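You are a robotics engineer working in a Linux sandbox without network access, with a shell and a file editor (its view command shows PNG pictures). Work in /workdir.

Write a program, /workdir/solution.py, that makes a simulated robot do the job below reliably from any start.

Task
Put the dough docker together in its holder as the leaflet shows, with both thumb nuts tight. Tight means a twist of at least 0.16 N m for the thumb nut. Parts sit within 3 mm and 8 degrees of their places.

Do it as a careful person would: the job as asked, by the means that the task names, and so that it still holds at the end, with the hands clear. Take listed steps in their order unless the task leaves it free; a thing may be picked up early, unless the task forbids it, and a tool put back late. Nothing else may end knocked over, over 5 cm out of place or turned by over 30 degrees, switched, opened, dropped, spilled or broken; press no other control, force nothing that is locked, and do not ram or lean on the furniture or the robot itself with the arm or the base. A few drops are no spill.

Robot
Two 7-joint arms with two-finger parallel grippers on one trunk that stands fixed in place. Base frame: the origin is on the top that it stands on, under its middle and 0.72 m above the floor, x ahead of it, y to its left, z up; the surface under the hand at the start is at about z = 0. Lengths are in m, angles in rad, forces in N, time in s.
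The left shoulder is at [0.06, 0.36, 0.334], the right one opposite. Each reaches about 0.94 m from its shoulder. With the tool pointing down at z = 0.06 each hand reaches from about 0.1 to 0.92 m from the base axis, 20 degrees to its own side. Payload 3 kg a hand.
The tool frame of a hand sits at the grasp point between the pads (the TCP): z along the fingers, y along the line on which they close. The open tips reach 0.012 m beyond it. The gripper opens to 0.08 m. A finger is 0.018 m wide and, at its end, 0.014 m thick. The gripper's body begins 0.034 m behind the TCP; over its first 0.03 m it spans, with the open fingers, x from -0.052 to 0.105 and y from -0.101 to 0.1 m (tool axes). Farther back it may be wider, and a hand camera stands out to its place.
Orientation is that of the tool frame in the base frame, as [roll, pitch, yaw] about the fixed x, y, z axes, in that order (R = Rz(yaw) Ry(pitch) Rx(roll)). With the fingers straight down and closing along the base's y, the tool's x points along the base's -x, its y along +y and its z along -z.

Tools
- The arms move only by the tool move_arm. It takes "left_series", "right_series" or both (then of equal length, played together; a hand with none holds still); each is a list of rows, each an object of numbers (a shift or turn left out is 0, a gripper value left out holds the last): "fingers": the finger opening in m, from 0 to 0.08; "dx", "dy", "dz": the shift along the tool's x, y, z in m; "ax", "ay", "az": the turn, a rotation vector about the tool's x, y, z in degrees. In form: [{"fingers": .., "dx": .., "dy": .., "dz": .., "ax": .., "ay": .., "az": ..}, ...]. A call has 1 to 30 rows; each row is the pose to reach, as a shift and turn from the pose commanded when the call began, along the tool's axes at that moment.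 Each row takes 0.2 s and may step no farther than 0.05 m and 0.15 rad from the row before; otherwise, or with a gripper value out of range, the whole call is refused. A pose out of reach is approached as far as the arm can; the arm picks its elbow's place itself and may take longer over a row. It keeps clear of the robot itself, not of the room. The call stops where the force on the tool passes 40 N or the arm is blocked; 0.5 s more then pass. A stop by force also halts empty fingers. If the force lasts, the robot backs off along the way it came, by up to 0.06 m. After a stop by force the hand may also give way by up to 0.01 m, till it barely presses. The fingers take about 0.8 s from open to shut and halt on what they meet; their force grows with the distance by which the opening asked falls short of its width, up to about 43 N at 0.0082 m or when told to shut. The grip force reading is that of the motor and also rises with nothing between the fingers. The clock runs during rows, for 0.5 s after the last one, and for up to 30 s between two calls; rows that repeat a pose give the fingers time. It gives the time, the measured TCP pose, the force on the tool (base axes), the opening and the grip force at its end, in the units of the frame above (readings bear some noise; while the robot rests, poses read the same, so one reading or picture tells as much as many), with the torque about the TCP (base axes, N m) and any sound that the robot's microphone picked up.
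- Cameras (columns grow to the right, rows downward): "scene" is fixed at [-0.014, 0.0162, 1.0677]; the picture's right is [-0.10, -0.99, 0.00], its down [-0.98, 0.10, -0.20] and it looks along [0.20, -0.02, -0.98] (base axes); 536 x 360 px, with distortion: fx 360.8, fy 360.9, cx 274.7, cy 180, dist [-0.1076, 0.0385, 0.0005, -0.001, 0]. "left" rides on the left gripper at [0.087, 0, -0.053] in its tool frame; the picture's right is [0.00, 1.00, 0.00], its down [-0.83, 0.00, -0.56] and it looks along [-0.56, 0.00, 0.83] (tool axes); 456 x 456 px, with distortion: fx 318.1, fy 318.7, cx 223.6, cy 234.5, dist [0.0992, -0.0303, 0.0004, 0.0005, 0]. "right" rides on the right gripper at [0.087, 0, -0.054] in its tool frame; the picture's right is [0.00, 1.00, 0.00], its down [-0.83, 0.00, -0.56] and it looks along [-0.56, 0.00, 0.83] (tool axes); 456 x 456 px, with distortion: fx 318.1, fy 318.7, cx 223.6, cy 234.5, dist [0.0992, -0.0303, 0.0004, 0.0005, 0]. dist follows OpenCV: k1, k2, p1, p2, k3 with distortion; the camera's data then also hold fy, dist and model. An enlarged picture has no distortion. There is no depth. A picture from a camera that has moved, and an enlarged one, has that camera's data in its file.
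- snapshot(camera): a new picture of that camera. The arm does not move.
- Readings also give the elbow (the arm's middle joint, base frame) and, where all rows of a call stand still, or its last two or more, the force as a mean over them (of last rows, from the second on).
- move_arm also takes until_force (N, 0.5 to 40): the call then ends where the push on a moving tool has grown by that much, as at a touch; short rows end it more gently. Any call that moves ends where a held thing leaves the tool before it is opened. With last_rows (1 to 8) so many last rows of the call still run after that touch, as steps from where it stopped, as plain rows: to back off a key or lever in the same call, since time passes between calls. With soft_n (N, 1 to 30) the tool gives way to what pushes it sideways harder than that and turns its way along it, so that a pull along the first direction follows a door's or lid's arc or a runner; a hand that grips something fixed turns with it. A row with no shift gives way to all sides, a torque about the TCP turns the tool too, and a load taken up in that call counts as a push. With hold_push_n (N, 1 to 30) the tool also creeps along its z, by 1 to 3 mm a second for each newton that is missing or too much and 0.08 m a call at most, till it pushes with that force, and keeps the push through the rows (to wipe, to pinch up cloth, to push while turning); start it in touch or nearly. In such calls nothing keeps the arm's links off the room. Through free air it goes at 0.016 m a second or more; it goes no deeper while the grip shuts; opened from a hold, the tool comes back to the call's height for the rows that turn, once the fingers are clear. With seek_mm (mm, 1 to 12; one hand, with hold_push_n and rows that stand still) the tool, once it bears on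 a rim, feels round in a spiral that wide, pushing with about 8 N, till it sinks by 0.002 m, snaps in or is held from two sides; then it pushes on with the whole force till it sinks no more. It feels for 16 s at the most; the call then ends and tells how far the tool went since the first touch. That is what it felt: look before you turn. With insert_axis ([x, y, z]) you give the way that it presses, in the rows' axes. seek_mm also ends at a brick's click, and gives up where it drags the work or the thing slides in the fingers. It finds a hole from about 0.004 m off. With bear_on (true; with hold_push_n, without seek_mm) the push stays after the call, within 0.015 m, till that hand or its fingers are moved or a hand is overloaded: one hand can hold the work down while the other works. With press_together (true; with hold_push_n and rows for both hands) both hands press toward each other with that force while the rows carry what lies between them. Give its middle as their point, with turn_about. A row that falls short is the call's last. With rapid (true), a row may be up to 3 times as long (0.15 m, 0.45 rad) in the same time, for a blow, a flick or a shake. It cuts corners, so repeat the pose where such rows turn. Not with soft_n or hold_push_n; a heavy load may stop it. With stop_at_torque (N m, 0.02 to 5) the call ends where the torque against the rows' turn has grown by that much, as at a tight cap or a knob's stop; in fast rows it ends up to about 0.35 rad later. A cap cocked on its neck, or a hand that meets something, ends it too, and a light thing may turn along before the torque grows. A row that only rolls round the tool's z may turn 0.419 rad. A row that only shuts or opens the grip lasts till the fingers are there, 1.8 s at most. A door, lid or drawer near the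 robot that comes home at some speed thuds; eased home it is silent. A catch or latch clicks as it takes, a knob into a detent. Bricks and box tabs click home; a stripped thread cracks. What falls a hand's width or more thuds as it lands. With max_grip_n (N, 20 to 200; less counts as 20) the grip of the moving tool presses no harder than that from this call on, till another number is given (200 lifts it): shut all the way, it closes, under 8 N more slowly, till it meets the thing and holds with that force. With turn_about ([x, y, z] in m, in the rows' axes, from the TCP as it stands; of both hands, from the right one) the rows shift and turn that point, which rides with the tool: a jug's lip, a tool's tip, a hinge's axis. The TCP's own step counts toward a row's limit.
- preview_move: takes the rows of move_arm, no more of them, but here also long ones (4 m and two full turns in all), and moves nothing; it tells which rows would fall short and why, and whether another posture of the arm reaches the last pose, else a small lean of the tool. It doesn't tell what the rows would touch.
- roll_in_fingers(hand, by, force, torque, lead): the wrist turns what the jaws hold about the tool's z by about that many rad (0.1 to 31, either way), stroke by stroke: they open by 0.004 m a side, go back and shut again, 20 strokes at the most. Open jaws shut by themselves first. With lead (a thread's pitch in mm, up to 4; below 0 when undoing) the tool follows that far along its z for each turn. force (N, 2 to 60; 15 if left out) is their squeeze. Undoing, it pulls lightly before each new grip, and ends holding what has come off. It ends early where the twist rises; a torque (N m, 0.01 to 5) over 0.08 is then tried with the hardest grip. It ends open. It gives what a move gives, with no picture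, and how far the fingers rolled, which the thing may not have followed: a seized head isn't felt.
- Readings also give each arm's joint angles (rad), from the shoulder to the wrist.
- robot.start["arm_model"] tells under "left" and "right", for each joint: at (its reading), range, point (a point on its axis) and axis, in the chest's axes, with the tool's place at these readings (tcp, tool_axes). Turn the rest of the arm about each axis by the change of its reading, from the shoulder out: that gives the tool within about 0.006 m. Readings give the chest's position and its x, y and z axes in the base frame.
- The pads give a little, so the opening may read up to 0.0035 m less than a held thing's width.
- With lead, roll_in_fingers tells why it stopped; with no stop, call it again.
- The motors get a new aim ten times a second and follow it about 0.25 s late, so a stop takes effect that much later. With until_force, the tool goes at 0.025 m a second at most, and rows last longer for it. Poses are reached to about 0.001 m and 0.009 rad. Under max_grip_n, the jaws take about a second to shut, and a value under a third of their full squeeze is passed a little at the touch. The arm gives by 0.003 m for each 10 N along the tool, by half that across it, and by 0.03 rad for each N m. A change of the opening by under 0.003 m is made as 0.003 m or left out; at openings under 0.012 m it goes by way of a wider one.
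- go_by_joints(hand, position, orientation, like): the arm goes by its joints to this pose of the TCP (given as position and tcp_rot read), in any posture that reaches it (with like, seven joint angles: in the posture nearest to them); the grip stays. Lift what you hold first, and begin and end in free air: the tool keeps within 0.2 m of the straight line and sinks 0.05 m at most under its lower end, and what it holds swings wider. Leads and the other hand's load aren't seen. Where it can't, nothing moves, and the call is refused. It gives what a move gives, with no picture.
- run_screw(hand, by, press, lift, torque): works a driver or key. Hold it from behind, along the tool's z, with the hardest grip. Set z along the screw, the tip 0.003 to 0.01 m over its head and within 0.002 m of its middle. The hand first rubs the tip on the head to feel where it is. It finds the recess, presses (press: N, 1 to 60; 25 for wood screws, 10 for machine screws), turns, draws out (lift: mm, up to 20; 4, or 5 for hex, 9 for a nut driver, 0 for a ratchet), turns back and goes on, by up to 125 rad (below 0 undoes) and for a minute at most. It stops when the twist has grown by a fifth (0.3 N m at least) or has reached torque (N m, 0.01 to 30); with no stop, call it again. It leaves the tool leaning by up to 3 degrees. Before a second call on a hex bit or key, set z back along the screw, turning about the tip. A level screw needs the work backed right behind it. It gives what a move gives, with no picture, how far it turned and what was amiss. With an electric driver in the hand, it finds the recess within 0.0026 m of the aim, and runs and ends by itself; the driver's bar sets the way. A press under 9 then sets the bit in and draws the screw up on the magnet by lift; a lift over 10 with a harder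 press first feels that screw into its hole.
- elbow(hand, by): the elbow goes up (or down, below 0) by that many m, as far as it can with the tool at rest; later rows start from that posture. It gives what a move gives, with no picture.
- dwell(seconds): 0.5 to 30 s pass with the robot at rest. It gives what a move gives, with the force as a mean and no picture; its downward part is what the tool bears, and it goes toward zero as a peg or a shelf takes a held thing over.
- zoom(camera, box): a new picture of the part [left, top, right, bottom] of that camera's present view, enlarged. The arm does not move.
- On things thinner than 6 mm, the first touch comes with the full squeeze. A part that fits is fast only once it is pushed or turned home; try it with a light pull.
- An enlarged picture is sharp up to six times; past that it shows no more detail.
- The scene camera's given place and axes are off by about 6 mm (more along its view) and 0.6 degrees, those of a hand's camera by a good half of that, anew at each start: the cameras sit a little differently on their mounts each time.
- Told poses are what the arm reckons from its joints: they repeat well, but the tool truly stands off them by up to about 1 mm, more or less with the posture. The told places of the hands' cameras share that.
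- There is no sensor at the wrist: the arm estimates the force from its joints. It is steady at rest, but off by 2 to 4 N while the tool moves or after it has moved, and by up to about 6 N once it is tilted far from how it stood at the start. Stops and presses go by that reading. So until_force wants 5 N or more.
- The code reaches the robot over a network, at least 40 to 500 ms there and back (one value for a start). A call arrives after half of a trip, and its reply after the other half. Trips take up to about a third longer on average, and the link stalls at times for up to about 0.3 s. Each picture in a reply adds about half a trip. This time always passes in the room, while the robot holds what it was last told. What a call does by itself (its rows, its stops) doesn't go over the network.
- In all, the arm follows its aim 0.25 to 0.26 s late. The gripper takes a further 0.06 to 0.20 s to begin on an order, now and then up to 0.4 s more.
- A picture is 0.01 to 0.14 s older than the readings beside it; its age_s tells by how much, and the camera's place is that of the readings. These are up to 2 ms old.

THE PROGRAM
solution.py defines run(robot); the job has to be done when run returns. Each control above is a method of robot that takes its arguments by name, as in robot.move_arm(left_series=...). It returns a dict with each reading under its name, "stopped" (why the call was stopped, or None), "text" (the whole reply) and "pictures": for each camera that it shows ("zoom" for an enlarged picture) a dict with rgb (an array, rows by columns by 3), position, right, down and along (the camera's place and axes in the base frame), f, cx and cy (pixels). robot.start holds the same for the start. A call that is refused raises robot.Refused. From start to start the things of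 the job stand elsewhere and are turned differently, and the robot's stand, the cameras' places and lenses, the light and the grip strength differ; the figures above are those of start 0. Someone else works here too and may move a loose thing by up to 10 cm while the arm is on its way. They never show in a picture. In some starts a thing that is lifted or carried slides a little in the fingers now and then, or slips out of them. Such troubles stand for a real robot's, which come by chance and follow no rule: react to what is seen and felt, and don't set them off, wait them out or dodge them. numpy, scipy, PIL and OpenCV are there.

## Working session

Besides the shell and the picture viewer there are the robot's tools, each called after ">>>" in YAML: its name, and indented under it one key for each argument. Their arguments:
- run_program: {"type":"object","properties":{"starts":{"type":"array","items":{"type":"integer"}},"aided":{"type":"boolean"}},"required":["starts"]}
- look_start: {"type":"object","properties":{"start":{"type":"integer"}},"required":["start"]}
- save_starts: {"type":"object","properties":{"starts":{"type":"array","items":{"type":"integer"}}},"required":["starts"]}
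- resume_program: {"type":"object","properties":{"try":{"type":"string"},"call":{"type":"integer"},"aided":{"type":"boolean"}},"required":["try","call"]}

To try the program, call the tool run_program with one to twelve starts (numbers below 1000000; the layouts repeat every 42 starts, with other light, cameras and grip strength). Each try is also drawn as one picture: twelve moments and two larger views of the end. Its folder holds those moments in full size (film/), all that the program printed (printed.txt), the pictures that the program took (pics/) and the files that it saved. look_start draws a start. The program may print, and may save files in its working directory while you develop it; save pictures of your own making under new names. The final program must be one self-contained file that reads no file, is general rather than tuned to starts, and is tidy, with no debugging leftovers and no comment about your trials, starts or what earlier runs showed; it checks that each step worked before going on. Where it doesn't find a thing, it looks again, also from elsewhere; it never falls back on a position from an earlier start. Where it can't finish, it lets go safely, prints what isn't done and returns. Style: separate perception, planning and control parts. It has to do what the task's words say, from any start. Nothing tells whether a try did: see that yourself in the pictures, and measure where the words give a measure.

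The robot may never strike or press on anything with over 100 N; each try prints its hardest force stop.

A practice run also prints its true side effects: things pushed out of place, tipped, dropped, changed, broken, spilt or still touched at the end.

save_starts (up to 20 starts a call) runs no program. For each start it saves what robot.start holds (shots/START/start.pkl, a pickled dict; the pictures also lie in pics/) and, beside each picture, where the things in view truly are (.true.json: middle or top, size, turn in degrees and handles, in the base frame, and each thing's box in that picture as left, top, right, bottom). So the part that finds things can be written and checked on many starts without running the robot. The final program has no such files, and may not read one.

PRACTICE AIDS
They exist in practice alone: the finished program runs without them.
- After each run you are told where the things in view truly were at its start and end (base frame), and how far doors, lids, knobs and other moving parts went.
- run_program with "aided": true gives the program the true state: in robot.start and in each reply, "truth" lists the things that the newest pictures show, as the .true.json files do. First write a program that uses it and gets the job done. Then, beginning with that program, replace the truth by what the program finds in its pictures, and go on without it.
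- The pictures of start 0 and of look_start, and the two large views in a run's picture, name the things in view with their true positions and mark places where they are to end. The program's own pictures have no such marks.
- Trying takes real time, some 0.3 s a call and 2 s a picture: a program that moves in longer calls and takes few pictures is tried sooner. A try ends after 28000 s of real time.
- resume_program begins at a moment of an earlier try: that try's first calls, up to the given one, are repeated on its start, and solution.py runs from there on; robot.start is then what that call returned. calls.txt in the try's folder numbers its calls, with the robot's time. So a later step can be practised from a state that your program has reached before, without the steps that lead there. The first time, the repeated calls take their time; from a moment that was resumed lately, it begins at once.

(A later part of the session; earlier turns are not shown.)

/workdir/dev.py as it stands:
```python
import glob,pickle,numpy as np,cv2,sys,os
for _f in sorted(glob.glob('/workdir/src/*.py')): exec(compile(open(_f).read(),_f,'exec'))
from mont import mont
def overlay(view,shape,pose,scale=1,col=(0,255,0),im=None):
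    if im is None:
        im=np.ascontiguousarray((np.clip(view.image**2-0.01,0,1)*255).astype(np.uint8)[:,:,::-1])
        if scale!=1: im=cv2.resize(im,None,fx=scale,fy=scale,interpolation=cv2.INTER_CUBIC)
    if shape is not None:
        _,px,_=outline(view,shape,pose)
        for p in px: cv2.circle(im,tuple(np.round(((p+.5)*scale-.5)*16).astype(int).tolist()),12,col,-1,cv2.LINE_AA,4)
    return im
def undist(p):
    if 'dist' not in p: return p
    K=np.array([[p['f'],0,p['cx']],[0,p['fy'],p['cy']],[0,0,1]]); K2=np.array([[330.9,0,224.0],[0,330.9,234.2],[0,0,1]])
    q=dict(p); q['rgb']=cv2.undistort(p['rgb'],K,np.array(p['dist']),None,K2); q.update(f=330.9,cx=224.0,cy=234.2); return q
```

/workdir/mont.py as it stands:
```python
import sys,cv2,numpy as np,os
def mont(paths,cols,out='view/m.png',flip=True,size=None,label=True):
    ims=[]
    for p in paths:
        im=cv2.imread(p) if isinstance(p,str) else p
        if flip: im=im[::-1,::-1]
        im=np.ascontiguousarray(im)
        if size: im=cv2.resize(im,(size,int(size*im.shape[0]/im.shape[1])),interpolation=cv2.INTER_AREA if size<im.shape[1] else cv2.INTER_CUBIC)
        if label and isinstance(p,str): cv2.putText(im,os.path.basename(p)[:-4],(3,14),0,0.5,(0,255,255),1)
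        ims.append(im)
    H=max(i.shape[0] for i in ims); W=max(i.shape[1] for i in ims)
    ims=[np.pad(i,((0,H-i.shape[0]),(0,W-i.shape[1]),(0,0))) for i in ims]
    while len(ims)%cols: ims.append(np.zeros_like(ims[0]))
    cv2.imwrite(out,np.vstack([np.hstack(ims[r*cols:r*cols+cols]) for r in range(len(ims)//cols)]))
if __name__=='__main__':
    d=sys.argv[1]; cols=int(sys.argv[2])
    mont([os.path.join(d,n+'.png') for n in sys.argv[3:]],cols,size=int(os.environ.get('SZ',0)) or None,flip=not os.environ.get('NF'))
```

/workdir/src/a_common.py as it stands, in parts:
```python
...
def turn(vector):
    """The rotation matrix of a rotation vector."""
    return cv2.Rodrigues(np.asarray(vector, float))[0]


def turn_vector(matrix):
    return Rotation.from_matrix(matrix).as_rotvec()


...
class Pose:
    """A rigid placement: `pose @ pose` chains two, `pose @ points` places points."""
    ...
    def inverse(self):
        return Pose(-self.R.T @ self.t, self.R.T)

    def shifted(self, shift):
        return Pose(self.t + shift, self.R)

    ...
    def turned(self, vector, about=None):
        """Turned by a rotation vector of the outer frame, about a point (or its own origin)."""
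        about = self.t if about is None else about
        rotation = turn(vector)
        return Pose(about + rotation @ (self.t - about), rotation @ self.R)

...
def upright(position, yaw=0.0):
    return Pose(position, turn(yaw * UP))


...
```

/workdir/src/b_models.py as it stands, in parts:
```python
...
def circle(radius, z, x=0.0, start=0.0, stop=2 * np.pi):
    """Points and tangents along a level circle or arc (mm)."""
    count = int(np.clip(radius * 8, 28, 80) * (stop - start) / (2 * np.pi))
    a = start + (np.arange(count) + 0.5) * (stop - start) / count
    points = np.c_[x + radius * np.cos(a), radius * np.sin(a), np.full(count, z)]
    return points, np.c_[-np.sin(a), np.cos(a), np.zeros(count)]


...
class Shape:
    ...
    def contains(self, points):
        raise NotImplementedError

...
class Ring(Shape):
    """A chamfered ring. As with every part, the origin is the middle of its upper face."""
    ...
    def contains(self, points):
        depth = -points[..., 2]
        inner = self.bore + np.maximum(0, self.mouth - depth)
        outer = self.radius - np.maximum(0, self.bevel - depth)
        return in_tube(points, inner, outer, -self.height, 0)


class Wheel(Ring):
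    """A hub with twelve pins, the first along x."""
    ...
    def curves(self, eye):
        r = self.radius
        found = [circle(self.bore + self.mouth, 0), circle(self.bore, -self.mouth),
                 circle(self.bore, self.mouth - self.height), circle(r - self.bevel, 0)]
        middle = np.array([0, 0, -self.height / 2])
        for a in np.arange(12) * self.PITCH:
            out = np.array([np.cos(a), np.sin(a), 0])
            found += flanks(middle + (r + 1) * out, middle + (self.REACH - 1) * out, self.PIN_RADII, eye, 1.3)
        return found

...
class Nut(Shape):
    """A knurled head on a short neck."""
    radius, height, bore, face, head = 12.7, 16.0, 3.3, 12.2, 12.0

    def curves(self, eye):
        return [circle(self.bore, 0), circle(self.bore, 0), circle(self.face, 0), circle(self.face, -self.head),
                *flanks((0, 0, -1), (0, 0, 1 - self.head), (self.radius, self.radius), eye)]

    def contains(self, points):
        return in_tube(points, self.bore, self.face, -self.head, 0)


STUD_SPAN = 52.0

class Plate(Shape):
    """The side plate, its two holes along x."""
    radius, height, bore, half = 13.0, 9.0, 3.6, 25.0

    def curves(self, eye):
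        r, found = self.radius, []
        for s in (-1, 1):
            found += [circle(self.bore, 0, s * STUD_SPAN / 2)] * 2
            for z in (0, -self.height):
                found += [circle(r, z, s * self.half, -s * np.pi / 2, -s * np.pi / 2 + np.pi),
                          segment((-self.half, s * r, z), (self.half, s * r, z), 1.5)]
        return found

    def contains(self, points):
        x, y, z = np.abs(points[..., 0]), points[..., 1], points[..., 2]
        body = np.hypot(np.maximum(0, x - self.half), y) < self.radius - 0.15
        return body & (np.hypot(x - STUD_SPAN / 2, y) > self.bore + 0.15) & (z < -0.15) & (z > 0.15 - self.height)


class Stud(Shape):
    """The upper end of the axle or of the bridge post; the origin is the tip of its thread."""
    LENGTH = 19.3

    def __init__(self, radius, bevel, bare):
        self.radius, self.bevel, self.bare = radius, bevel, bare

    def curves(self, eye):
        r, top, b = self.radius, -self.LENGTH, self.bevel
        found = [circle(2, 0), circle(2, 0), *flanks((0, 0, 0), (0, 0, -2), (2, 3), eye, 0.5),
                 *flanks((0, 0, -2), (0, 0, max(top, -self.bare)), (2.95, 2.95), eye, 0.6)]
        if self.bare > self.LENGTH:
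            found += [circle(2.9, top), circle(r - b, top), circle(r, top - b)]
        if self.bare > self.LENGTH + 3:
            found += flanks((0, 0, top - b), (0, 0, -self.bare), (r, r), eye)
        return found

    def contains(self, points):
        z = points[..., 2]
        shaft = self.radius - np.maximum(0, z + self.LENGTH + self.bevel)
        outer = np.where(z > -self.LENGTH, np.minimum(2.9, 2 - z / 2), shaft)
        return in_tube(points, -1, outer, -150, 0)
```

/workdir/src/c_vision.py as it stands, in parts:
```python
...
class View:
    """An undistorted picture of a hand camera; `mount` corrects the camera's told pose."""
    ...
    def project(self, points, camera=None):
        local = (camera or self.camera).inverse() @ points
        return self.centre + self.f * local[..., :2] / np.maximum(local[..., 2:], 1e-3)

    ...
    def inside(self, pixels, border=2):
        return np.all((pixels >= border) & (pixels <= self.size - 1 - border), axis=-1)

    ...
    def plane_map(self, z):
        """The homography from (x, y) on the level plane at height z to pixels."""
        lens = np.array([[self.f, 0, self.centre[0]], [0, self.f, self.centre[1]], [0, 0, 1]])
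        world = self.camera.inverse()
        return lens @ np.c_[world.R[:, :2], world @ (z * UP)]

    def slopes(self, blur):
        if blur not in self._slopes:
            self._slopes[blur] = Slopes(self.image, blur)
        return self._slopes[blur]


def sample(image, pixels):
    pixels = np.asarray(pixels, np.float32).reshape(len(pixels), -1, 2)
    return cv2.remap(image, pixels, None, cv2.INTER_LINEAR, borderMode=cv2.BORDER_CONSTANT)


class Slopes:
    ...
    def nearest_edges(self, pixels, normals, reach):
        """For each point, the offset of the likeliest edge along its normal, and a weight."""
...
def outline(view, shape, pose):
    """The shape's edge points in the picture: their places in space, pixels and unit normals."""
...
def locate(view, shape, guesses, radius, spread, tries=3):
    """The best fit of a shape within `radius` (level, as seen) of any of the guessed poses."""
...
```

View /workdir/view/m.png

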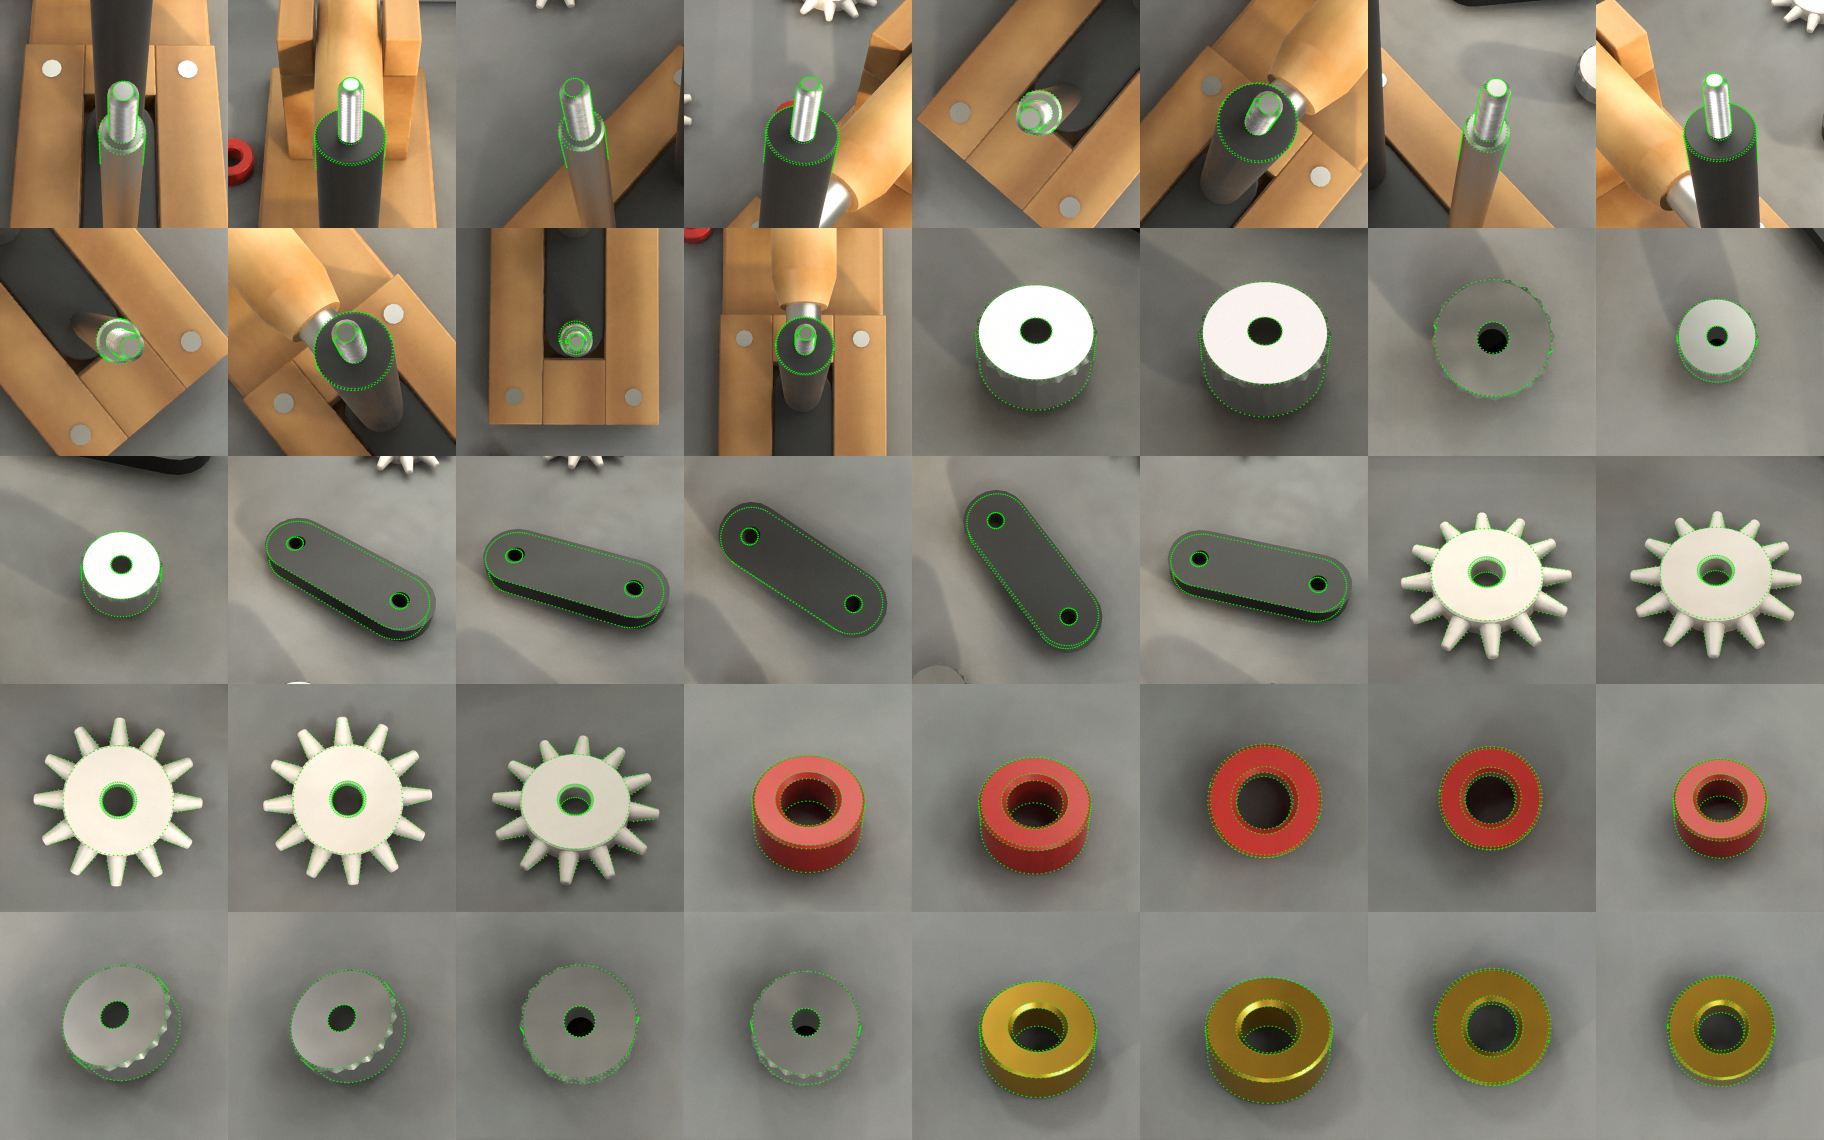

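```bash
cd /workdir && python3 - <<'EOF'
import re
s=open('src/b_models.py').read()
s=s.replace("""    count = int(np.clip(radius * 8, 28, 80) * (stop - start) / (2 * np.pi))""","""    count = int((32 if radius < 4.2 else 48 if radius < 7.5 else 80) * (stop - start) / (2 * np.pi) + 0.5)""")
open('src/b_models.py','w').write(s)
EOF
cat > cal2.py <<'EOF'
from dev import *
import dev
log=pickle.load(open('runs/013_start0/log.pkl','rb'))
M=Pose(np.array([2.18,0.39,-1.92])*MM,turn([0.1*DEG,0,0]))
def rect(e,c,yaw,z,half,res,M):
    v=View(e['pic'],M); n=int(2*half[0]/res),int(2*half[1]/res)
    T=np.array([[np.cos(yaw),-np.sin(yaw),c[0]],[np.sin(yaw),np.cos(yaw),c[1]],[0,0,1]])@np.array([[res,0,-half[0]],[0,res,-half[1]],[0,0,1]])
    im=cv2.warpPerspective(e['pic']['rgb'][:,:,::-1].copy(),v.plane_map(z)@T,n,flags=cv2.WARP_INVERSE_MAP|cv2.INTER_CUBIC)
    return im
ims=[]
for e in log:
    if e['tag']=='plate':
        im=rect(e,(0.3149,-0.1057),56.3*DEG,0.009,(0.045,0.02),0.0001,M)
        im=np.clip(im.astype(float)*1.6,0,255).astype(np.uint8)
        for x in range(0,900,50): cv2.line(im,(x,0),(x,400),(0,255,0) if x==450 else (255,200,0),1)
        for y in range(0,400,50): cv2.line(im,(0,y),(900,y),(0,255,0) if y==200 else (255,200,0),1)
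        ims.append(im)
mont(ims[:4],2,flip=False)
EOF
python3 cal2.py
```

```text
(no output)
```

View /workdir/view/m.png

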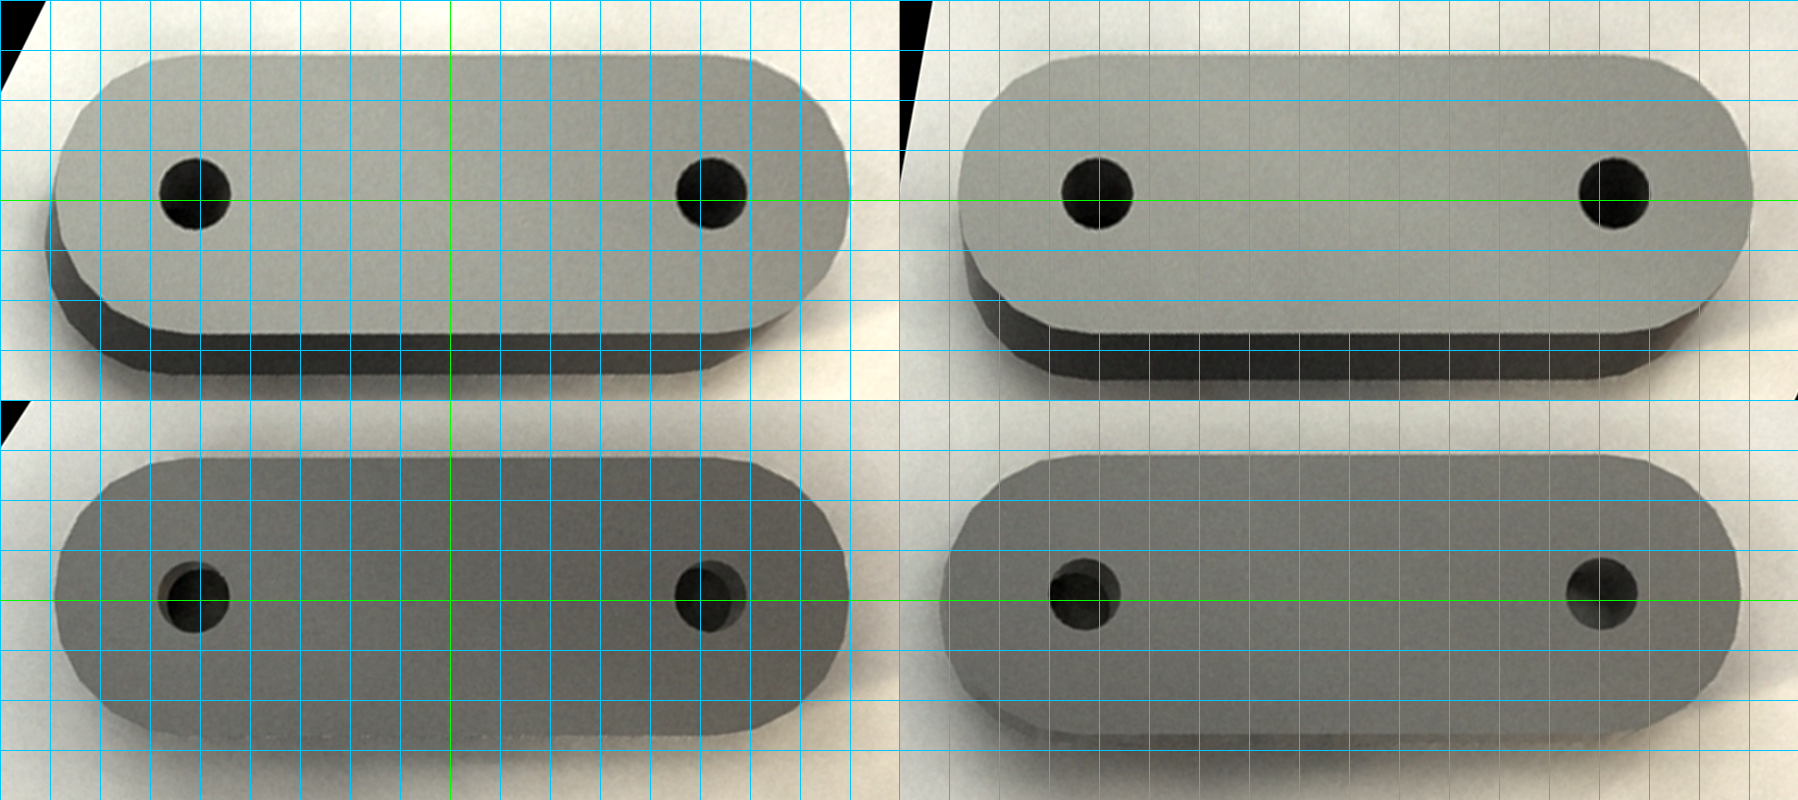

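```bash
cd /workdir && python3 - <<'EOF'
s=open('src/b_models.py').read()
s=s.replace("STUD_SPAN = 52.0","STUD_SPAN = 51.5").replace("radius, height, bore, half = 13.0, 9.0, 3.6, 25.0","radius, height, bore, half = 14.0, 9.0, 3.55, STUD_SPAN / 2")
s=s.replace("circle(self.bore, 0, s * STUD_SPAN / 2)","circle(self.bore, 0, s * self.half)").replace("x - STUD_SPAN / 2, y","x - self.half, y")
open('src/b_models.py','w').write(s)
EOF
cat > cal3.py <<'EOF'
from dev import *
log=pickle.load(open('runs/013_start0/log.pkl','rb'))
M=Pose(np.array([2.18,0.39,-1.92])*MM,turn([0.1*DEG,0,0]))
S=dict(collar=Ring(12.5,9),spacer=Ring(11,10),wheel=Wheel(19,9,mouth=0.6),nut=Nut(),plate=Plate(),A=Stud(5,0.7,40),B=Stud(9,0.3,35)); S['nut2']=S['nut']
P=dict(nut2=[0.193,-0.187,0.016,0],nut=[0.251,-0.089,0.016,0],plate=[0.315,-0.106,0.009,57],wheel=[0.407,-0.135,0.009,64],spacer=[0.409,-0.275,0.010,0],collar=[0.134,-0.079,0.009,0],A=[0.2304,0.0206,0.1634,0],B=[0.2818,0.0202,0.1633,0])
V=[View(e['pic'],M) for e in log]
poses={}
for e,v in zip(log,V):
    k=e['tag']
    if k not in poses: poses[k]=locate(v,S[k],[upright(P[k][:3],P[k][3]*DEG)],0.01,[.01,.01,.0003,.002,.002,.1]).pose
keys=list(poses)
def curves(shape,pose,cam):
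    eye=(pose.inverse()@cam.t)/MM
    out=[]
    for p,t in shape.curves(eye):
        tw=eye-p; tw/=np.linalg.norm(tw,axis=1,keepdims=True)
        seen=~shape.contains(p[:,None]+np.geomspace(0.6,50,22)[:,None]*tw[:,None]).any(1)
        out.append((p[seen],t[seen]))
    return out
# joint mount + poses, with a free per-view xy shift (arm error)
for it,reach in enumerate([12,8,6,4,3,3]):
    n=6+4*len(keys)+3*len(V); H=np.zeros((n,n)); g=np.zeros(n)
    if it==0: dv=np.zeros((len(V),3))
    for i,(e,v) in enumerate(zip(log,V)):
        k=e['tag']; v.camera=(v.told@M).shifted(dv[i]); pose=poses[k]
        pts,px,nr=outline(v,S[k],pose); off,w=v.slopes(1.5).nearest_edges(px,nr,reach); w=w*v.inside(px,reach+2)*40/len(pts)/(1+(off/(0.35*reach))**2)
        J=np.zeros((len(pts),n))
        for j in range(6):
            d=np.zeros(6); d[j]=1e-5
            J[:,j]=((v.project(pts,v.camera@Pose(d[:3],turn(d[3:])))-px)*nr).sum(1)/1e-5
        mv=[np.broadcast_to(a,pts.shape) for a in np.eye(3)]+[np.cross(UP,pts-pose.t)]
        for j,m in enumerate(mv):
            J[:,6+4*keys.index(k)+j]=((v.project(pts+1e-5*m)-px)*nr).sum(1)/1e-5
            if j<3: J[:,6+4*len(keys)+3*i+j]=-J[:,6+4*keys.index(k)+j]
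        H+=(J.T*w)@J; g+=(J.T*w)@off
    pr=np.r_[[0.004]*3,[0.01]*3,[1,1,1,.1]*len(keys),[0.0001]*3*len(V)]**-2.
    cur=np.r_[M.t,turn_vector(M.R),np.zeros(4*len(keys)),dv.ravel()]
    d=np.linalg.solve(H+np.diag(pr),g-pr*cur)
    M=M@Pose(d[:3],turn(d[3:6]))
    for j,k in enumerate(keys): poses[k]=poses[k].turned(d[9+4*j]*UP).shifted(d[6+4*j:9+4*j])
    dv+=d[6+4*len(keys):].reshape(-1,3)
print(np.round(M.t*1e3,2),np.round(turn_vector(M.R)/DEG,2))
for k in keys: print(k,np.round(poses[k].t*1e3,2),round(poses[k].yaw/DEG,1))
print('dv rms',np.round(dv.std(0)*1e3,2))
# per curve residual: radial and z
for k in keys:
    acc={}
    for e,v in zip(log,V):
        if e['tag']!=k: continue
        pose=poses[k]
        for ci,(p,t) in enumerate(curves(S[k],pose,v.camera)):
            if len(p)<3: continue
            pts=pose@(p*MM); tg=t@pose.R.T; px=v.project(pts); al=v.project(pts+1e-4*tg)-px
            nr=al[:,::-1]*(-1,1)/(np.linalg.norm(al,axis=1,keepdims=True)+1e-12)
            off,w=v.slopes(1.5).nearest_edges(px,nr,5)
            rad=np.cross(tg,UP) if abs(t[0,2])<0.5 else (pts-pose.t)*[1,1,0]
            rad/=np.linalg.norm(rad,axis=1,keepdims=True)
            J=np.c_[((v.project(pts+1e-4*rad)-px)*nr).sum(1),((v.project(pts+1e-4*UP)-px)*nr).sum(1)]*10
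            acc.setdefault(ci,[]).append((J,off,w,np.hypot(p[:,0],p[:,1]).mean(),p[:,2].mean()))
    for ci,a in acc.items():
        if k=='wheel' and ci>7: break
        J,off,w=(np.concatenate([b[i] for b in a]) for i in range(3))
        x=np.zeros(2)
        for _ in range(6):
            ww=w/(1+((off-J@x)/0.7)**2); x=np.linalg.solve((J.T*ww)@J+np.eye(2)*20,(J.T*ww)@off)
        print(k,ci,'r %.2f z %.2f'%a[0][3:],'-> dr %.2f dz %.2f'%tuple(x),'w %.2f inl %.2f'%(w.mean(),ww.mean()))
EOF
python3 cal3.py
```

```text
[ 0.97  0.04 -3.74] [-0.08  0.35 -0.57]
A [230.35  20.24 164.05] 6.3
B [282.16  20.49 163.88] -0.9
nut [251.93 -89.    16.14] -4.3
plate [ 315.15 -105.71   10.54] 56.9
wheel [ 406.72 -134.78    9.99] 64.2
spacer [ 409.18 -275.1    10.77] 0.2
nut2 [ 192.88 -186.12   14.55] 5.0
collar [134.41 -78.3    9.45] 1.5
dv rms [0.1  0.1  0.04]
A 0 r 2.00 z 0.00 -> dr -0.00 dz -0.11 w 0.78 inl 0.48
A 1 r 2.00 z 0.00 -> dr -0.00 dz -0.11 w 0.78 inl 0.48
A 2 r 2.50 z -1.00 -> dr 0.19 dz 0.09 w 0.38 inl 0.12
A 3 r 2.50 z -1.00 -> dr 0.03 dz 0.02 w 0.35 inl 0.05
A 4 r 2.95 z -10.65 -> dr 0.08 dz 0.00 w 0.80 inl 0.52
A 5 r 2.95 z -10.65 -> dr 0.10 dz 0.00 w 0.84 inl 0.52
A 6 r 2.90 z -19.30 -> dr 0.06 dz 0.44 w 0.85 inl 0.53
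A 7 r 4.30 z -19.30 -> dr 0.05 dz 0.13 w 0.79 inl 0.55
A 8 r 5.00 z -20.00 -> dr 0.01 dz 0.22 w 0.88 inl 0.68
A 9 r 5.00 z -30.00 -> dr 0.05 dz -0.00 w 0.83 inl 0.59
A 10 r 5.00 z -30.00 -> dr 0.04 dz 0.00 w 0.85 inl 0.55
B 0 r 2.00 z 0.00 -> dr -0.00 dz -0.07 w 0.73 inl 0.57
B 1 r 2.00 z 0.00 -> dr -0.00 dz -0.07 w 0.73 inl 0.57
B 2 r 2.50 z -1.00 -> dr 0.25 dz 0.13 w 0.38 inl 0.07
B 3 r 2.50 z -1.00 -> dr 0.17 dz 0.08 w 0.41 inl 0.12
B 4 r 2.95 z -10.65 -> dr 0.08 dz -0.00 w 0.98 inl 0.81
B 5 r 2.95 z -10.65 -> dr 0.07 dz 0.00 w 0.95 inl 0.77
B 6 r 2.90 z -19.30 -> dr 0.10 dz 0.62 w 0.90 inl 0.79
B 7 r 8.70 z -19.30 -> dr 0.16 dz -0.05 w 0.89 inl 0.55
B 8 r 9.00 z -19.60 -> dr -0.11 dz 0.19 w 0.88 inl 0.54
B 9 r 9.00 z -27.30 -> dr -0.04 dz -0.00 w 0.94 inl 0.72
B 10 r 9.00 z -27.30 -> dr -0.07 dz -0.00 w 0.95 inl 0.78
nut 0 r 3.30 z 0.00 -> dr 0.01 dz -0.02 w 0.99 inl 0.85
nut 1 r 3.30 z 0.00 -> dr 0.01 dz -0.02 w 0.99 inl 0.85
nut 2 r 12.20 z 0.00 -> dr -0.12 dz -0.03 w 0.95 inl 0.77
nut 3 r 12.20 z -12.00 -> dr 0.10 dz 0.33 w 0.80 inl 0.39
nut 4 r 12.70 z -6.00 -> dr 0.21 dz 0.00 w 0.79 inl 0.37
nut 5 r 12.70 z -6.00 -> dr -0.20 dz -0.00 w 0.76 inl 0.10
plate 0 r 25.87 z 0.00 -> dr -0.05 dz -0.02 w 0.98 inl 0.72
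plate 1 r 25.87 z 0.00 -> dr -0.05 dz -0.02 w 0.98 inl 0.72
plate 2 r 36.17 z 0.00 -> dr 0.08 dz -0.08 w 0.91 inl 0.66
plate 3 r 19.86 z 0.00 -> dr 0.03 dz -0.12 w 0.99 inl 0.95
plate 4 r 36.84 z -9.00 -> dr 0.13 dz 0.15 w 0.93 inl 0.65
plate 6 r 25.87 z 0.00 -> dr -0.05 dz 0.08 w 0.98 inl 0.71
plate 7 r 25.87 z 0.00 -> dr -0.05 dz 0.08 w 0.98 inl 0.71
plate 8 r 36.17 z 0.00 -> dr 0.09 dz -0.08 w 0.95 inl 0.74
plate 9 r 19.86 z 0.00 -> dr 0.07 dz -0.24 w 0.88 inl 0.80
plate 10 r 33.85 z -9.00 -> dr 0.07 dz 0.08 w 0.95 inl 0.63
plate 11 r 19.86 z -9.00 -> dr 0.11 dz -0.17 w 0.86 inl 0.66
wheel 0 r 6.10 z 0.00 -> dr 0.14 dz 0.30 w 0.94 inl 0.41
wheel 1 r 5.50 z -0.60 -> dr -0.03 dz -0.39 w 0.99 inl 0.82
wheel 2 r 5.50 z -8.40 -> dr 0.11 dz 0.08 w 0.92 inl 0.61
wheel 3 r 18.50 z 0.00 -> dr 0.17 dz -0.18 w 0.81 inl 0.28
wheel 4 r 24.11 z -5.83 -> dr -0.02 dz -0.01 w 0.90 inl 0.65
wheel 5 r 24.11 z -3.17 -> dr -0.01 dz -0.05 w 0.97 inl 0.62
wheel 6 r 24.11 z -5.93 -> dr -0.02 dz 0.01 w 0.92 inl 0.58
wheel 7 r 24.11 z -3.07 -> dr -0.02 dz -0.01 w 0.97 inl 0.61
spacer 0 r 6.50 z 0.00 -> dr -0.06 dz -0.02 w 0.93 inl 0.80
spacer 1 r 5.50 z -1.00 -> dr 0.01 dz 0.04 w 0.98 inl 0.85
spacer 2 r 5.50 z -9.00 -> dr 0.03 dz -0.11 w 0.89 inl 0.73
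spacer 3 r 10.50 z 0.00 -> dr -0.00 dz 0.04 w 0.95 inl 0.55
spacer 4 r 11.00 z -0.50 -> dr -0.01 dz -0.06 w 0.97 inl 0.85
spacer 5 r 11.00 z -9.50 -> dr -0.04 dz -0.15 w 0.96 inl 0.75
spacer 6 r 11.00 z -5.00 -> dr 0.00 dz 0.00 w 0.83 inl 0.63
spacer 7 r 11.00 z -5.00 -> dr -0.02 dz 0.00 w 0.83 inl 0.48
nut2 0 r 3.30 z 0.00 -> dr 0.05 dz 0.08 w 0.99 inl 0.88
nut2 1 r 3.30 z 0.00 -> dr 0.05 dz 0.08 w 0.99 inl 0.88
nut2 2 r 12.20 z 0.00 -> dr -0.08 dz 0.03 w 0.76 inl 0.58
nut2 3 r 12.20 z -12.00 -> dr 0.12 dz 0.07 w 0.63 inl 0.28
nut2 4 r 12.70 z -6.00 -> dr -0.26 dz 0.00 w 0.75 inl 0.20
nut2 5 r 12.70 z -6.00 -> dr 0.12 dz 0.00 w 0.85 inl 0.30
collar 0 r 6.50 z 0.00 -> dr -0.04 dz 0.05 w 0.90 inl 0.81
collar 1 r 5.50 z -1.00 -> dr 0.07 dz -0.06 w 0.96 inl 0.69
collar 2 r 5.50 z -8.00 -> dr 0.02 dz -0.09 w 0.90 inl 0.73
collar 3 r 12.00 z 0.00 -> dr 0.02 dz 0.09 w 0.96 inl 0.47
collar 4 r 12.50 z -0.50 -> dr -0.02 dz -0.11 w 0.98 inl 0.84
collar 5 r 12.50 z -8.50 -> dr -0.02 dz -0.11 w 0.92 inl 0.62
collar 6 r 12.50 z -4.50 -> dr 0.02 dz 0.00 w 0.82 inl 0.54
collar 7 r 12.50 z -4.50 -> dr -0.02 dz 0.00 w 0.83 inl 0.46
```

```bash
cd /workdir && python3 - <<'EOF'
s=open('src/b_models.py').read()
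s=s.replace("STUD_SPAN = 51.5","STUD_SPAN = 52.0").replace("14.0, 9.0, 3.55,","14.0, 9.0, 3.55,")
s=s.replace("12.7, 16.0, 3.3, 12.2, 12.0","12.7, 16.0, 3.3, 12.0, 12.0").replace("LENGTH = 19.3","LENGTH = 19.0").replace("(2.95, 2.95)","(3, 3)").replace("circle(2.9, top)","circle(3, top + 0.3)")
s=s.replace("circle(r - self.bevel, 0)]","circle(r - self.bevel, 0), circle(r, -self.bevel)]")
open('src/b_models.py','w').write(s)
s=open('cal3.py').read()
s=s.replace("Wheel(19,9,mouth=0.6)","Wheel(19,9)").replace("Stud(9,0.3,35)","Stud(9,0.1,35)").replace("ci>7","ci>6")
open('cal3.py','w').write(s)
EOF
python3 cal3.py
```

```text
[ 0.98 -0.08 -3.68] [-0.11  0.34 -0.27]
A [230.33  20.39 163.88] 10.5
B [282.15  20.37 163.64] 2.9
nut [251.52 -88.95  17.01] -4.5
plate [ 315.45 -105.74    9.88] 56.5
wheel [ 406.76 -134.76    9.8 ] 63.9
spacer [ 409.17 -275.11   10.73] 0.1
nut2 [ 193.06 -186.65   17.03] -0.7
collar [134.42 -78.29   9.42] 1.3
dv rms [0.09 0.1  0.04]
A 0 r 2.00 z 0.00 -> dr -0.01 dz -0.03 w 0.77 inl 0.53
A 1 r 2.00 z 0.00 -> dr -0.01 dz -0.03 w 0.77 inl 0.53
A 2 r 2.50 z -1.00 -> dr 0.14 dz 0.07 w 0.37 inl 0.10
A 3 r 2.50 z -1.00 -> dr 0.04 dz 0.02 w 0.31 inl 0.05
A 4 r 3.00 z -10.50 -> dr 0.05 dz -0.00 w 0.81 inl 0.54
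A 5 r 3.00 z -10.50 -> dr 0.04 dz 0.00 w 0.84 inl 0.50
A 6 r 3.00 z -18.70 -> dr -0.01 dz 0.12 w 0.83 inl 0.58
A 7 r 4.30 z -19.00 -> dr 0.06 dz -0.01 w 0.80 inl 0.57
A 8 r 5.00 z -19.70 -> dr 0.01 dz 0.08 w 0.89 inl 0.73
A 9 r 5.00 z -29.85 -> dr -0.00 dz -0.00 w 0.83 inl 0.59
A 10 r 5.00 z -29.85 -> dr 0.08 dz 0.00 w 0.85 inl 0.59
B 0 r 2.00 z 0.00 -> dr -0.00 dz 0.07 w 0.73 inl 0.55
B 1 r 2.00 z 0.00 -> dr -0.00 dz 0.07 w 0.73 inl 0.55
B 2 r 2.50 z -1.00 -> dr 0.20 dz 0.10 w 0.40 inl 0.06
B 3 r 2.50 z -1.00 -> dr 0.15 dz 0.08 w 0.45 inl 0.09
B 4 r 3.00 z -10.50 -> dr 0.02 dz 0.00 w 0.98 inl 0.86
B 5 r 3.00 z -10.50 -> dr 0.03 dz -0.00 w 0.95 inl 0.76
B 6 r 3.00 z -18.70 -> dr 0.01 dz 0.21 w 0.91 inl 0.79
B 7 r 8.90 z -19.00 -> dr -0.00 dz -0.19 w 0.89 inl 0.58
B 8 r 9.00 z -19.10 -> dr -0.09 dz -0.10 w 0.89 inl 0.58
B 9 r 9.00 z -27.05 -> dr -0.08 dz 0.00 w 0.94 inl 0.70
B 10 r 9.00 z -27.05 -> dr -0.03 dz 0.00 w 0.95 inl 0.82
nut 0 r 3.30 z 0.00 -> dr -0.00 dz -0.01 w 0.99 inl 0.93
nut 1 r 3.30 z 0.00 -> dr -0.00 dz -0.01 w 0.99 inl 0.93
nut 2 r 12.00 z 0.00 -> dr 0.02 dz -0.02 w 0.95 inl 0.87
nut 3 r 12.00 z -12.00 -> dr 0.09 dz 0.11 w 0.79 inl 0.33
nut 4 r 12.70 z -6.00 -> dr 0.16 dz 0.00 w 0.75 inl 0.42
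nut 5 r 12.70 z -6.00 -> dr 0.26 dz -0.00 w 0.74 inl 0.17
plate 0 r 26.12 z 0.00 -> dr -0.03 dz 0.04 w 0.98 inl 0.88
plate 1 r 26.12 z 0.00 -> dr -0.03 dz 0.04 w 0.98 inl 0.88
plate 2 r 36.41 z 0.00 -> dr 0.04 dz -0.06 w 0.91 inl 0.71
plate 3 r 19.95 z 0.00 -> dr -0.00 dz 0.02 w 0.99 inl 0.96
plate 4 r 37.08 z -9.00 -> dr 0.01 dz 0.01 w 0.93 inl 0.69
plate 6 r 26.12 z 0.00 -> dr -0.03 dz -0.01 w 0.98 inl 0.90
plate 7 r 26.12 z 0.00 -> dr -0.03 dz -0.01 w 0.98 inl 0.90
plate 8 r 36.41 z 0.00 -> dr 0.02 dz -0.02 w 0.95 inl 0.79
plate 9 r 19.95 z 0.00 -> dr -0.00 dz -0.13 w 0.87 inl 0.81
plate 10 r 34.08 z -9.00 -> dr 0.04 dz 0.06 w 0.94 inl 0.73
plate 11 r 19.95 z -9.00 -> dr 0.05 dz -0.10 w 0.87 inl 0.66
wheel 0 r 6.50 z 0.00 -> dr -0.19 dz 0.28 w 0.74 inl 0.44
wheel 1 r 5.50 z -1.00 -> dr -0.02 dz 0.03 w 0.99 inl 0.85
wheel 2 r 5.50 z -8.00 -> dr 0.09 dz -0.20 w 0.92 inl 0.62
wheel 3 r 18.50 z 0.00 -> dr 0.16 dz -0.11 w 0.80 inl 0.27
wheel 4 r 19.00 z -0.50 -> dr -0.05 dz -0.05 w 0.80 inl 0.48
wheel 5 r 24.11 z -5.83 -> dr -0.01 dz 0.03 w 0.89 inl 0.64
wheel 6 r 24.11 z -3.17 -> dr 0.01 dz -0.00 w 0.97 inl 0.62
spacer 0 r 6.50 z 0.00 -> dr -0.06 dz -0.01 w 0.93 inl 0.80
spacer 1 r 5.50 z -1.00 -> dr 0.01 dz 0.04 w 0.98 inl 0.85
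spacer 2 r 5.50 z -9.00 -> dr 0.03 dz -0.10 w 0.89 inl 0.70
spacer 3 r 10.50 z 0.00 -> dr -0.00 dz 0.04 w 0.95 inl 0.55
spacer 4 r 11.00 z -0.50 -> dr -0.00 dz -0.06 w 0.97 inl 0.85
spacer 5 r 11.00 z -9.50 -> dr -0.04 dz -0.14 w 0.96 inl 0.74
spacer 6 r 11.00 z -5.00 -> dr -0.00 dz 0.00 w 0.82 inl 0.61
spacer 7 r 11.00 z -5.00 -> dr -0.02 dz 0.00 w 0.82 inl 0.50
nut2 0 r 3.30 z 0.00 -> dr 0.02 dz 0.02 w 0.99 inl 0.95
nut2 1 r 3.30 z 0.00 -> dr 0.02 dz 0.02 w 0.99 inl 0.95
nut2 2 r 12.00 z 0.00 -> dr -0.01 dz -0.00 w 0.75 inl 0.63
nut2 3 r 12.00 z -12.00 -> dr 0.16 dz 0.10 w 0.65 inl 0.28
nut2 4 r 12.70 z -6.00 -> dr 0.10 dz -0.00 w 0.65 inl 0.19
nut2 5 r 12.70 z -6.00 -> dr -0.00 dz -0.00 w 0.77 inl 0.26
collar 0 r 6.50 z 0.00 -> dr -0.04 dz 0.05 w 0.90 inl 0.80
collar 1 r 5.50 z -1.00 -> dr 0.07 dz -0.06 w 0.96 inl 0.69
collar 2 r 5.50 z -8.00 -> dr 0.02 dz -0.08 w 0.90 inl 0.71
collar 3 r 12.00 z 0.00 -> dr 0.02 dz 0.09 w 0.96 inl 0.48
collar 4 r 12.50 z -0.50 -> dr -0.02 dz -0.11 w 0.98 inl 0.82
collar 5 r 12.50 z -8.50 -> dr -0.02 dz -0.10 w 0.92 inl 0.61
collar 6 r 12.50 z -4.50 -> dr 0.01 dz 0.00 w 0.83 inl 0.55
collar 7 r 12.50 z -4.50 -> dr -0.02 dz 0.00 w 0.83 inl 0.46
```

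```bash
cd /workdir && python3 - <<'EOF'
s=open('src/b_models.py').read()
s=s.replace("12.7, 16.0, 3.3, 12.0, 12.0","12.9, 16.0, 3.3, 12.0, 12.0")
s=s.replace("""        found = [circle(self.bore + self.mouth, 0), circle(self.bore, -self.mouth),
                 circle(self.bore, self.mouth - self.height), circle(r - self.bevel, 0), circle(r, -self.bevel)]""","""        found = [circle(self.bore, -self.mouth), circle(self.bore, -self.mouth),
                 circle(self.bore, self.mouth - self.height), circle(r - self.bevel, 0), circle(r, -self.bevel)]""")
open('src/b_models.py','w').write(s)
from dev import *
for s in (15,27):
    L=pickle.load(open(f'runs/012_start{s}/log.pkl','rb'))
    ims=[e['pic']['rgb'][:,:,::-1] for e in L['log'] if e['tag']=='survey'][::3]
    mont(ims,6,size=300,out=f'view/s{s}.png')
cv2.imwrite('view/m.png',np.vstack([cv2.imread(f'view/s{s}.png') for s in (15,27)]))
EOF
```

```text
(no output)
```

View /workdir/view/m.png

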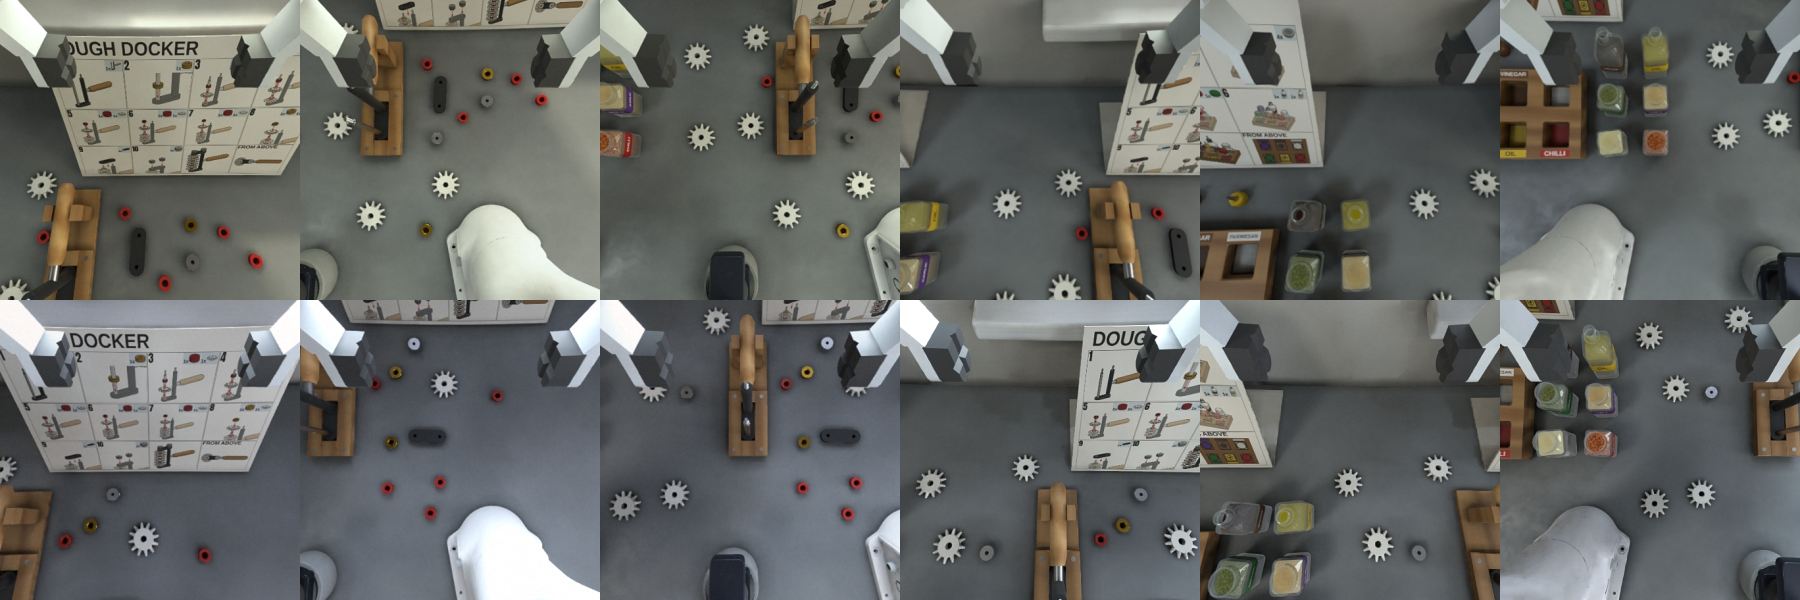

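```bash
cd /workdir && cat > col.py <<'EOF'
from dev import *
import json
NAME={'brass collar':'collar','red spacer':'spacer','pin wheel':'wheel','side plate':'plate','thumb nut':'nut'}
def truth(s):
    T={}
    for f in glob.glob(f'shots/{s%42}/pics/*.true.json'):
        for t in json.load(open(f))['things']: T[(t['name'],tuple(np.round(t['centre'],2)))]=t
    return list(T.values())
if __name__=='__main__':
  acc={}
  for s in range(46):
    st=pickle.load(open(f'shots/{s}/start.pkl','rb'))
    for h in ('left','right'):
        v=View(undist(st['pictures'][h]),Pose())
        im=np.log(v.image)*2; base=np.median(im[:300].reshape(-1,3),0)
        for t in truth(s):
            k=NAME.get(t['name'])
            if not k: continue
            c=np.array(t['centre'])*[1,1,2]; px=v.project(c)
            if not(30<px[0]<425 and 30<px[1]<290): continue
            S=dict(collar=Ring(12.5,9),spacer=Ring(11,10),wheel=Wheel(19,9),nut=Nut(),plate=Plate())[k]
            f=locate(v,S,[upright(c,(t['yaw']-90*(k=='plate'))*DEG)],0.012,[.01,.01,.0003,.002,.002,.1])
            a=np.arange(16)*np.pi/8
            p=f.pose@(np.c_[np.cos(a),np.sin(a),0*a]*0.0085)
            col=np.median(sample(im,v.project(p))[:,0],0)-base
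            acc.setdefault(k,[]).append([col[0]-col[1],col[2]-col[1],col.mean(),f.score,s])
  for k,a in acc.items():
    a=np.array(a); print(k,len(a)); print(np.round(np.quantile(a[:,:4],[0,.05,.5,.95,1],axis=0).T,2))
EOF
python3 col.py; python3 - <<'EOF'
import sys; sys.path.insert(0,'/workdir')
import os; os.chdir('/workdir')
from col import *
sz={}
for s in range(42):
    for t in truth(s): sz.setdefault(t['name'],set()).add(tuple(t['size']))
for k,v in sz.items(): print(k,list(v)[:3],len(v))
EOF
```

```text
wheel 60
[[-0.03 -0.01  0.02  0.03  0.04]
 [-0.05 -0.04 -0.02  0.02  0.04]
 [ 0.05  0.54  0.67  0.81  0.88]
 [ 0.68  0.72  0.76  0.79  0.81]]
collar 14
[[ 0.18  0.19  0.27  0.3   0.31]
 [-1.19 -1.18 -1.1  -0.92 -0.83]
 [-0.95 -0.82 -0.56  0.03  0.1 ]
 [ 0.71  0.78  0.88  0.92  0.93]]
plate 4
[[-0.01 -0.    0.01  0.01  0.01]
 [-0.03 -0.02  0.01  0.03  0.03]
 [-1.23 -1.2  -0.97 -0.74 -0.71]
 [ 0.58  0.62  0.85  0.93  0.94]]
spacer 28
[[ 0.63  0.89  1.21  1.33  1.35]
 [-0.16 -0.15 -0.07  0.    0.02]
 [-0.83 -0.81 -0.52 -0.16  0.13]
 [ 0.8   0.82  0.91  0.95  0.96]]
nut 8
[[-0.04 -0.04 -0.    0.02  0.03]
 [-0.03 -0.03  0.    0.02  0.02]
 [-0.26 -0.22  0.04  0.25  0.27]
 [ 0.61  0.67  0.89  0.95  0.95]]
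brass collar [(0.025, 0.025, 0.009)] 1
pin wheel [(0.058, 0.058, 0.009)] 1
red spacer [(0.022, 0.022, 0.01)] 1
side plate [(0.026, 0.076, 0.009)] 1
thumb nut [(0.026, 0.026, 0.016)] 1
docker leaflet [(0.42, 0.178, 0.239)] 1
oil cruet [(0.048, 0.048, 0.126)] 1
docker frame [(0.028, 0.215, 0.153)] 1
vinegar cruet [(0.048, 0.048, 0.126)] 1
```

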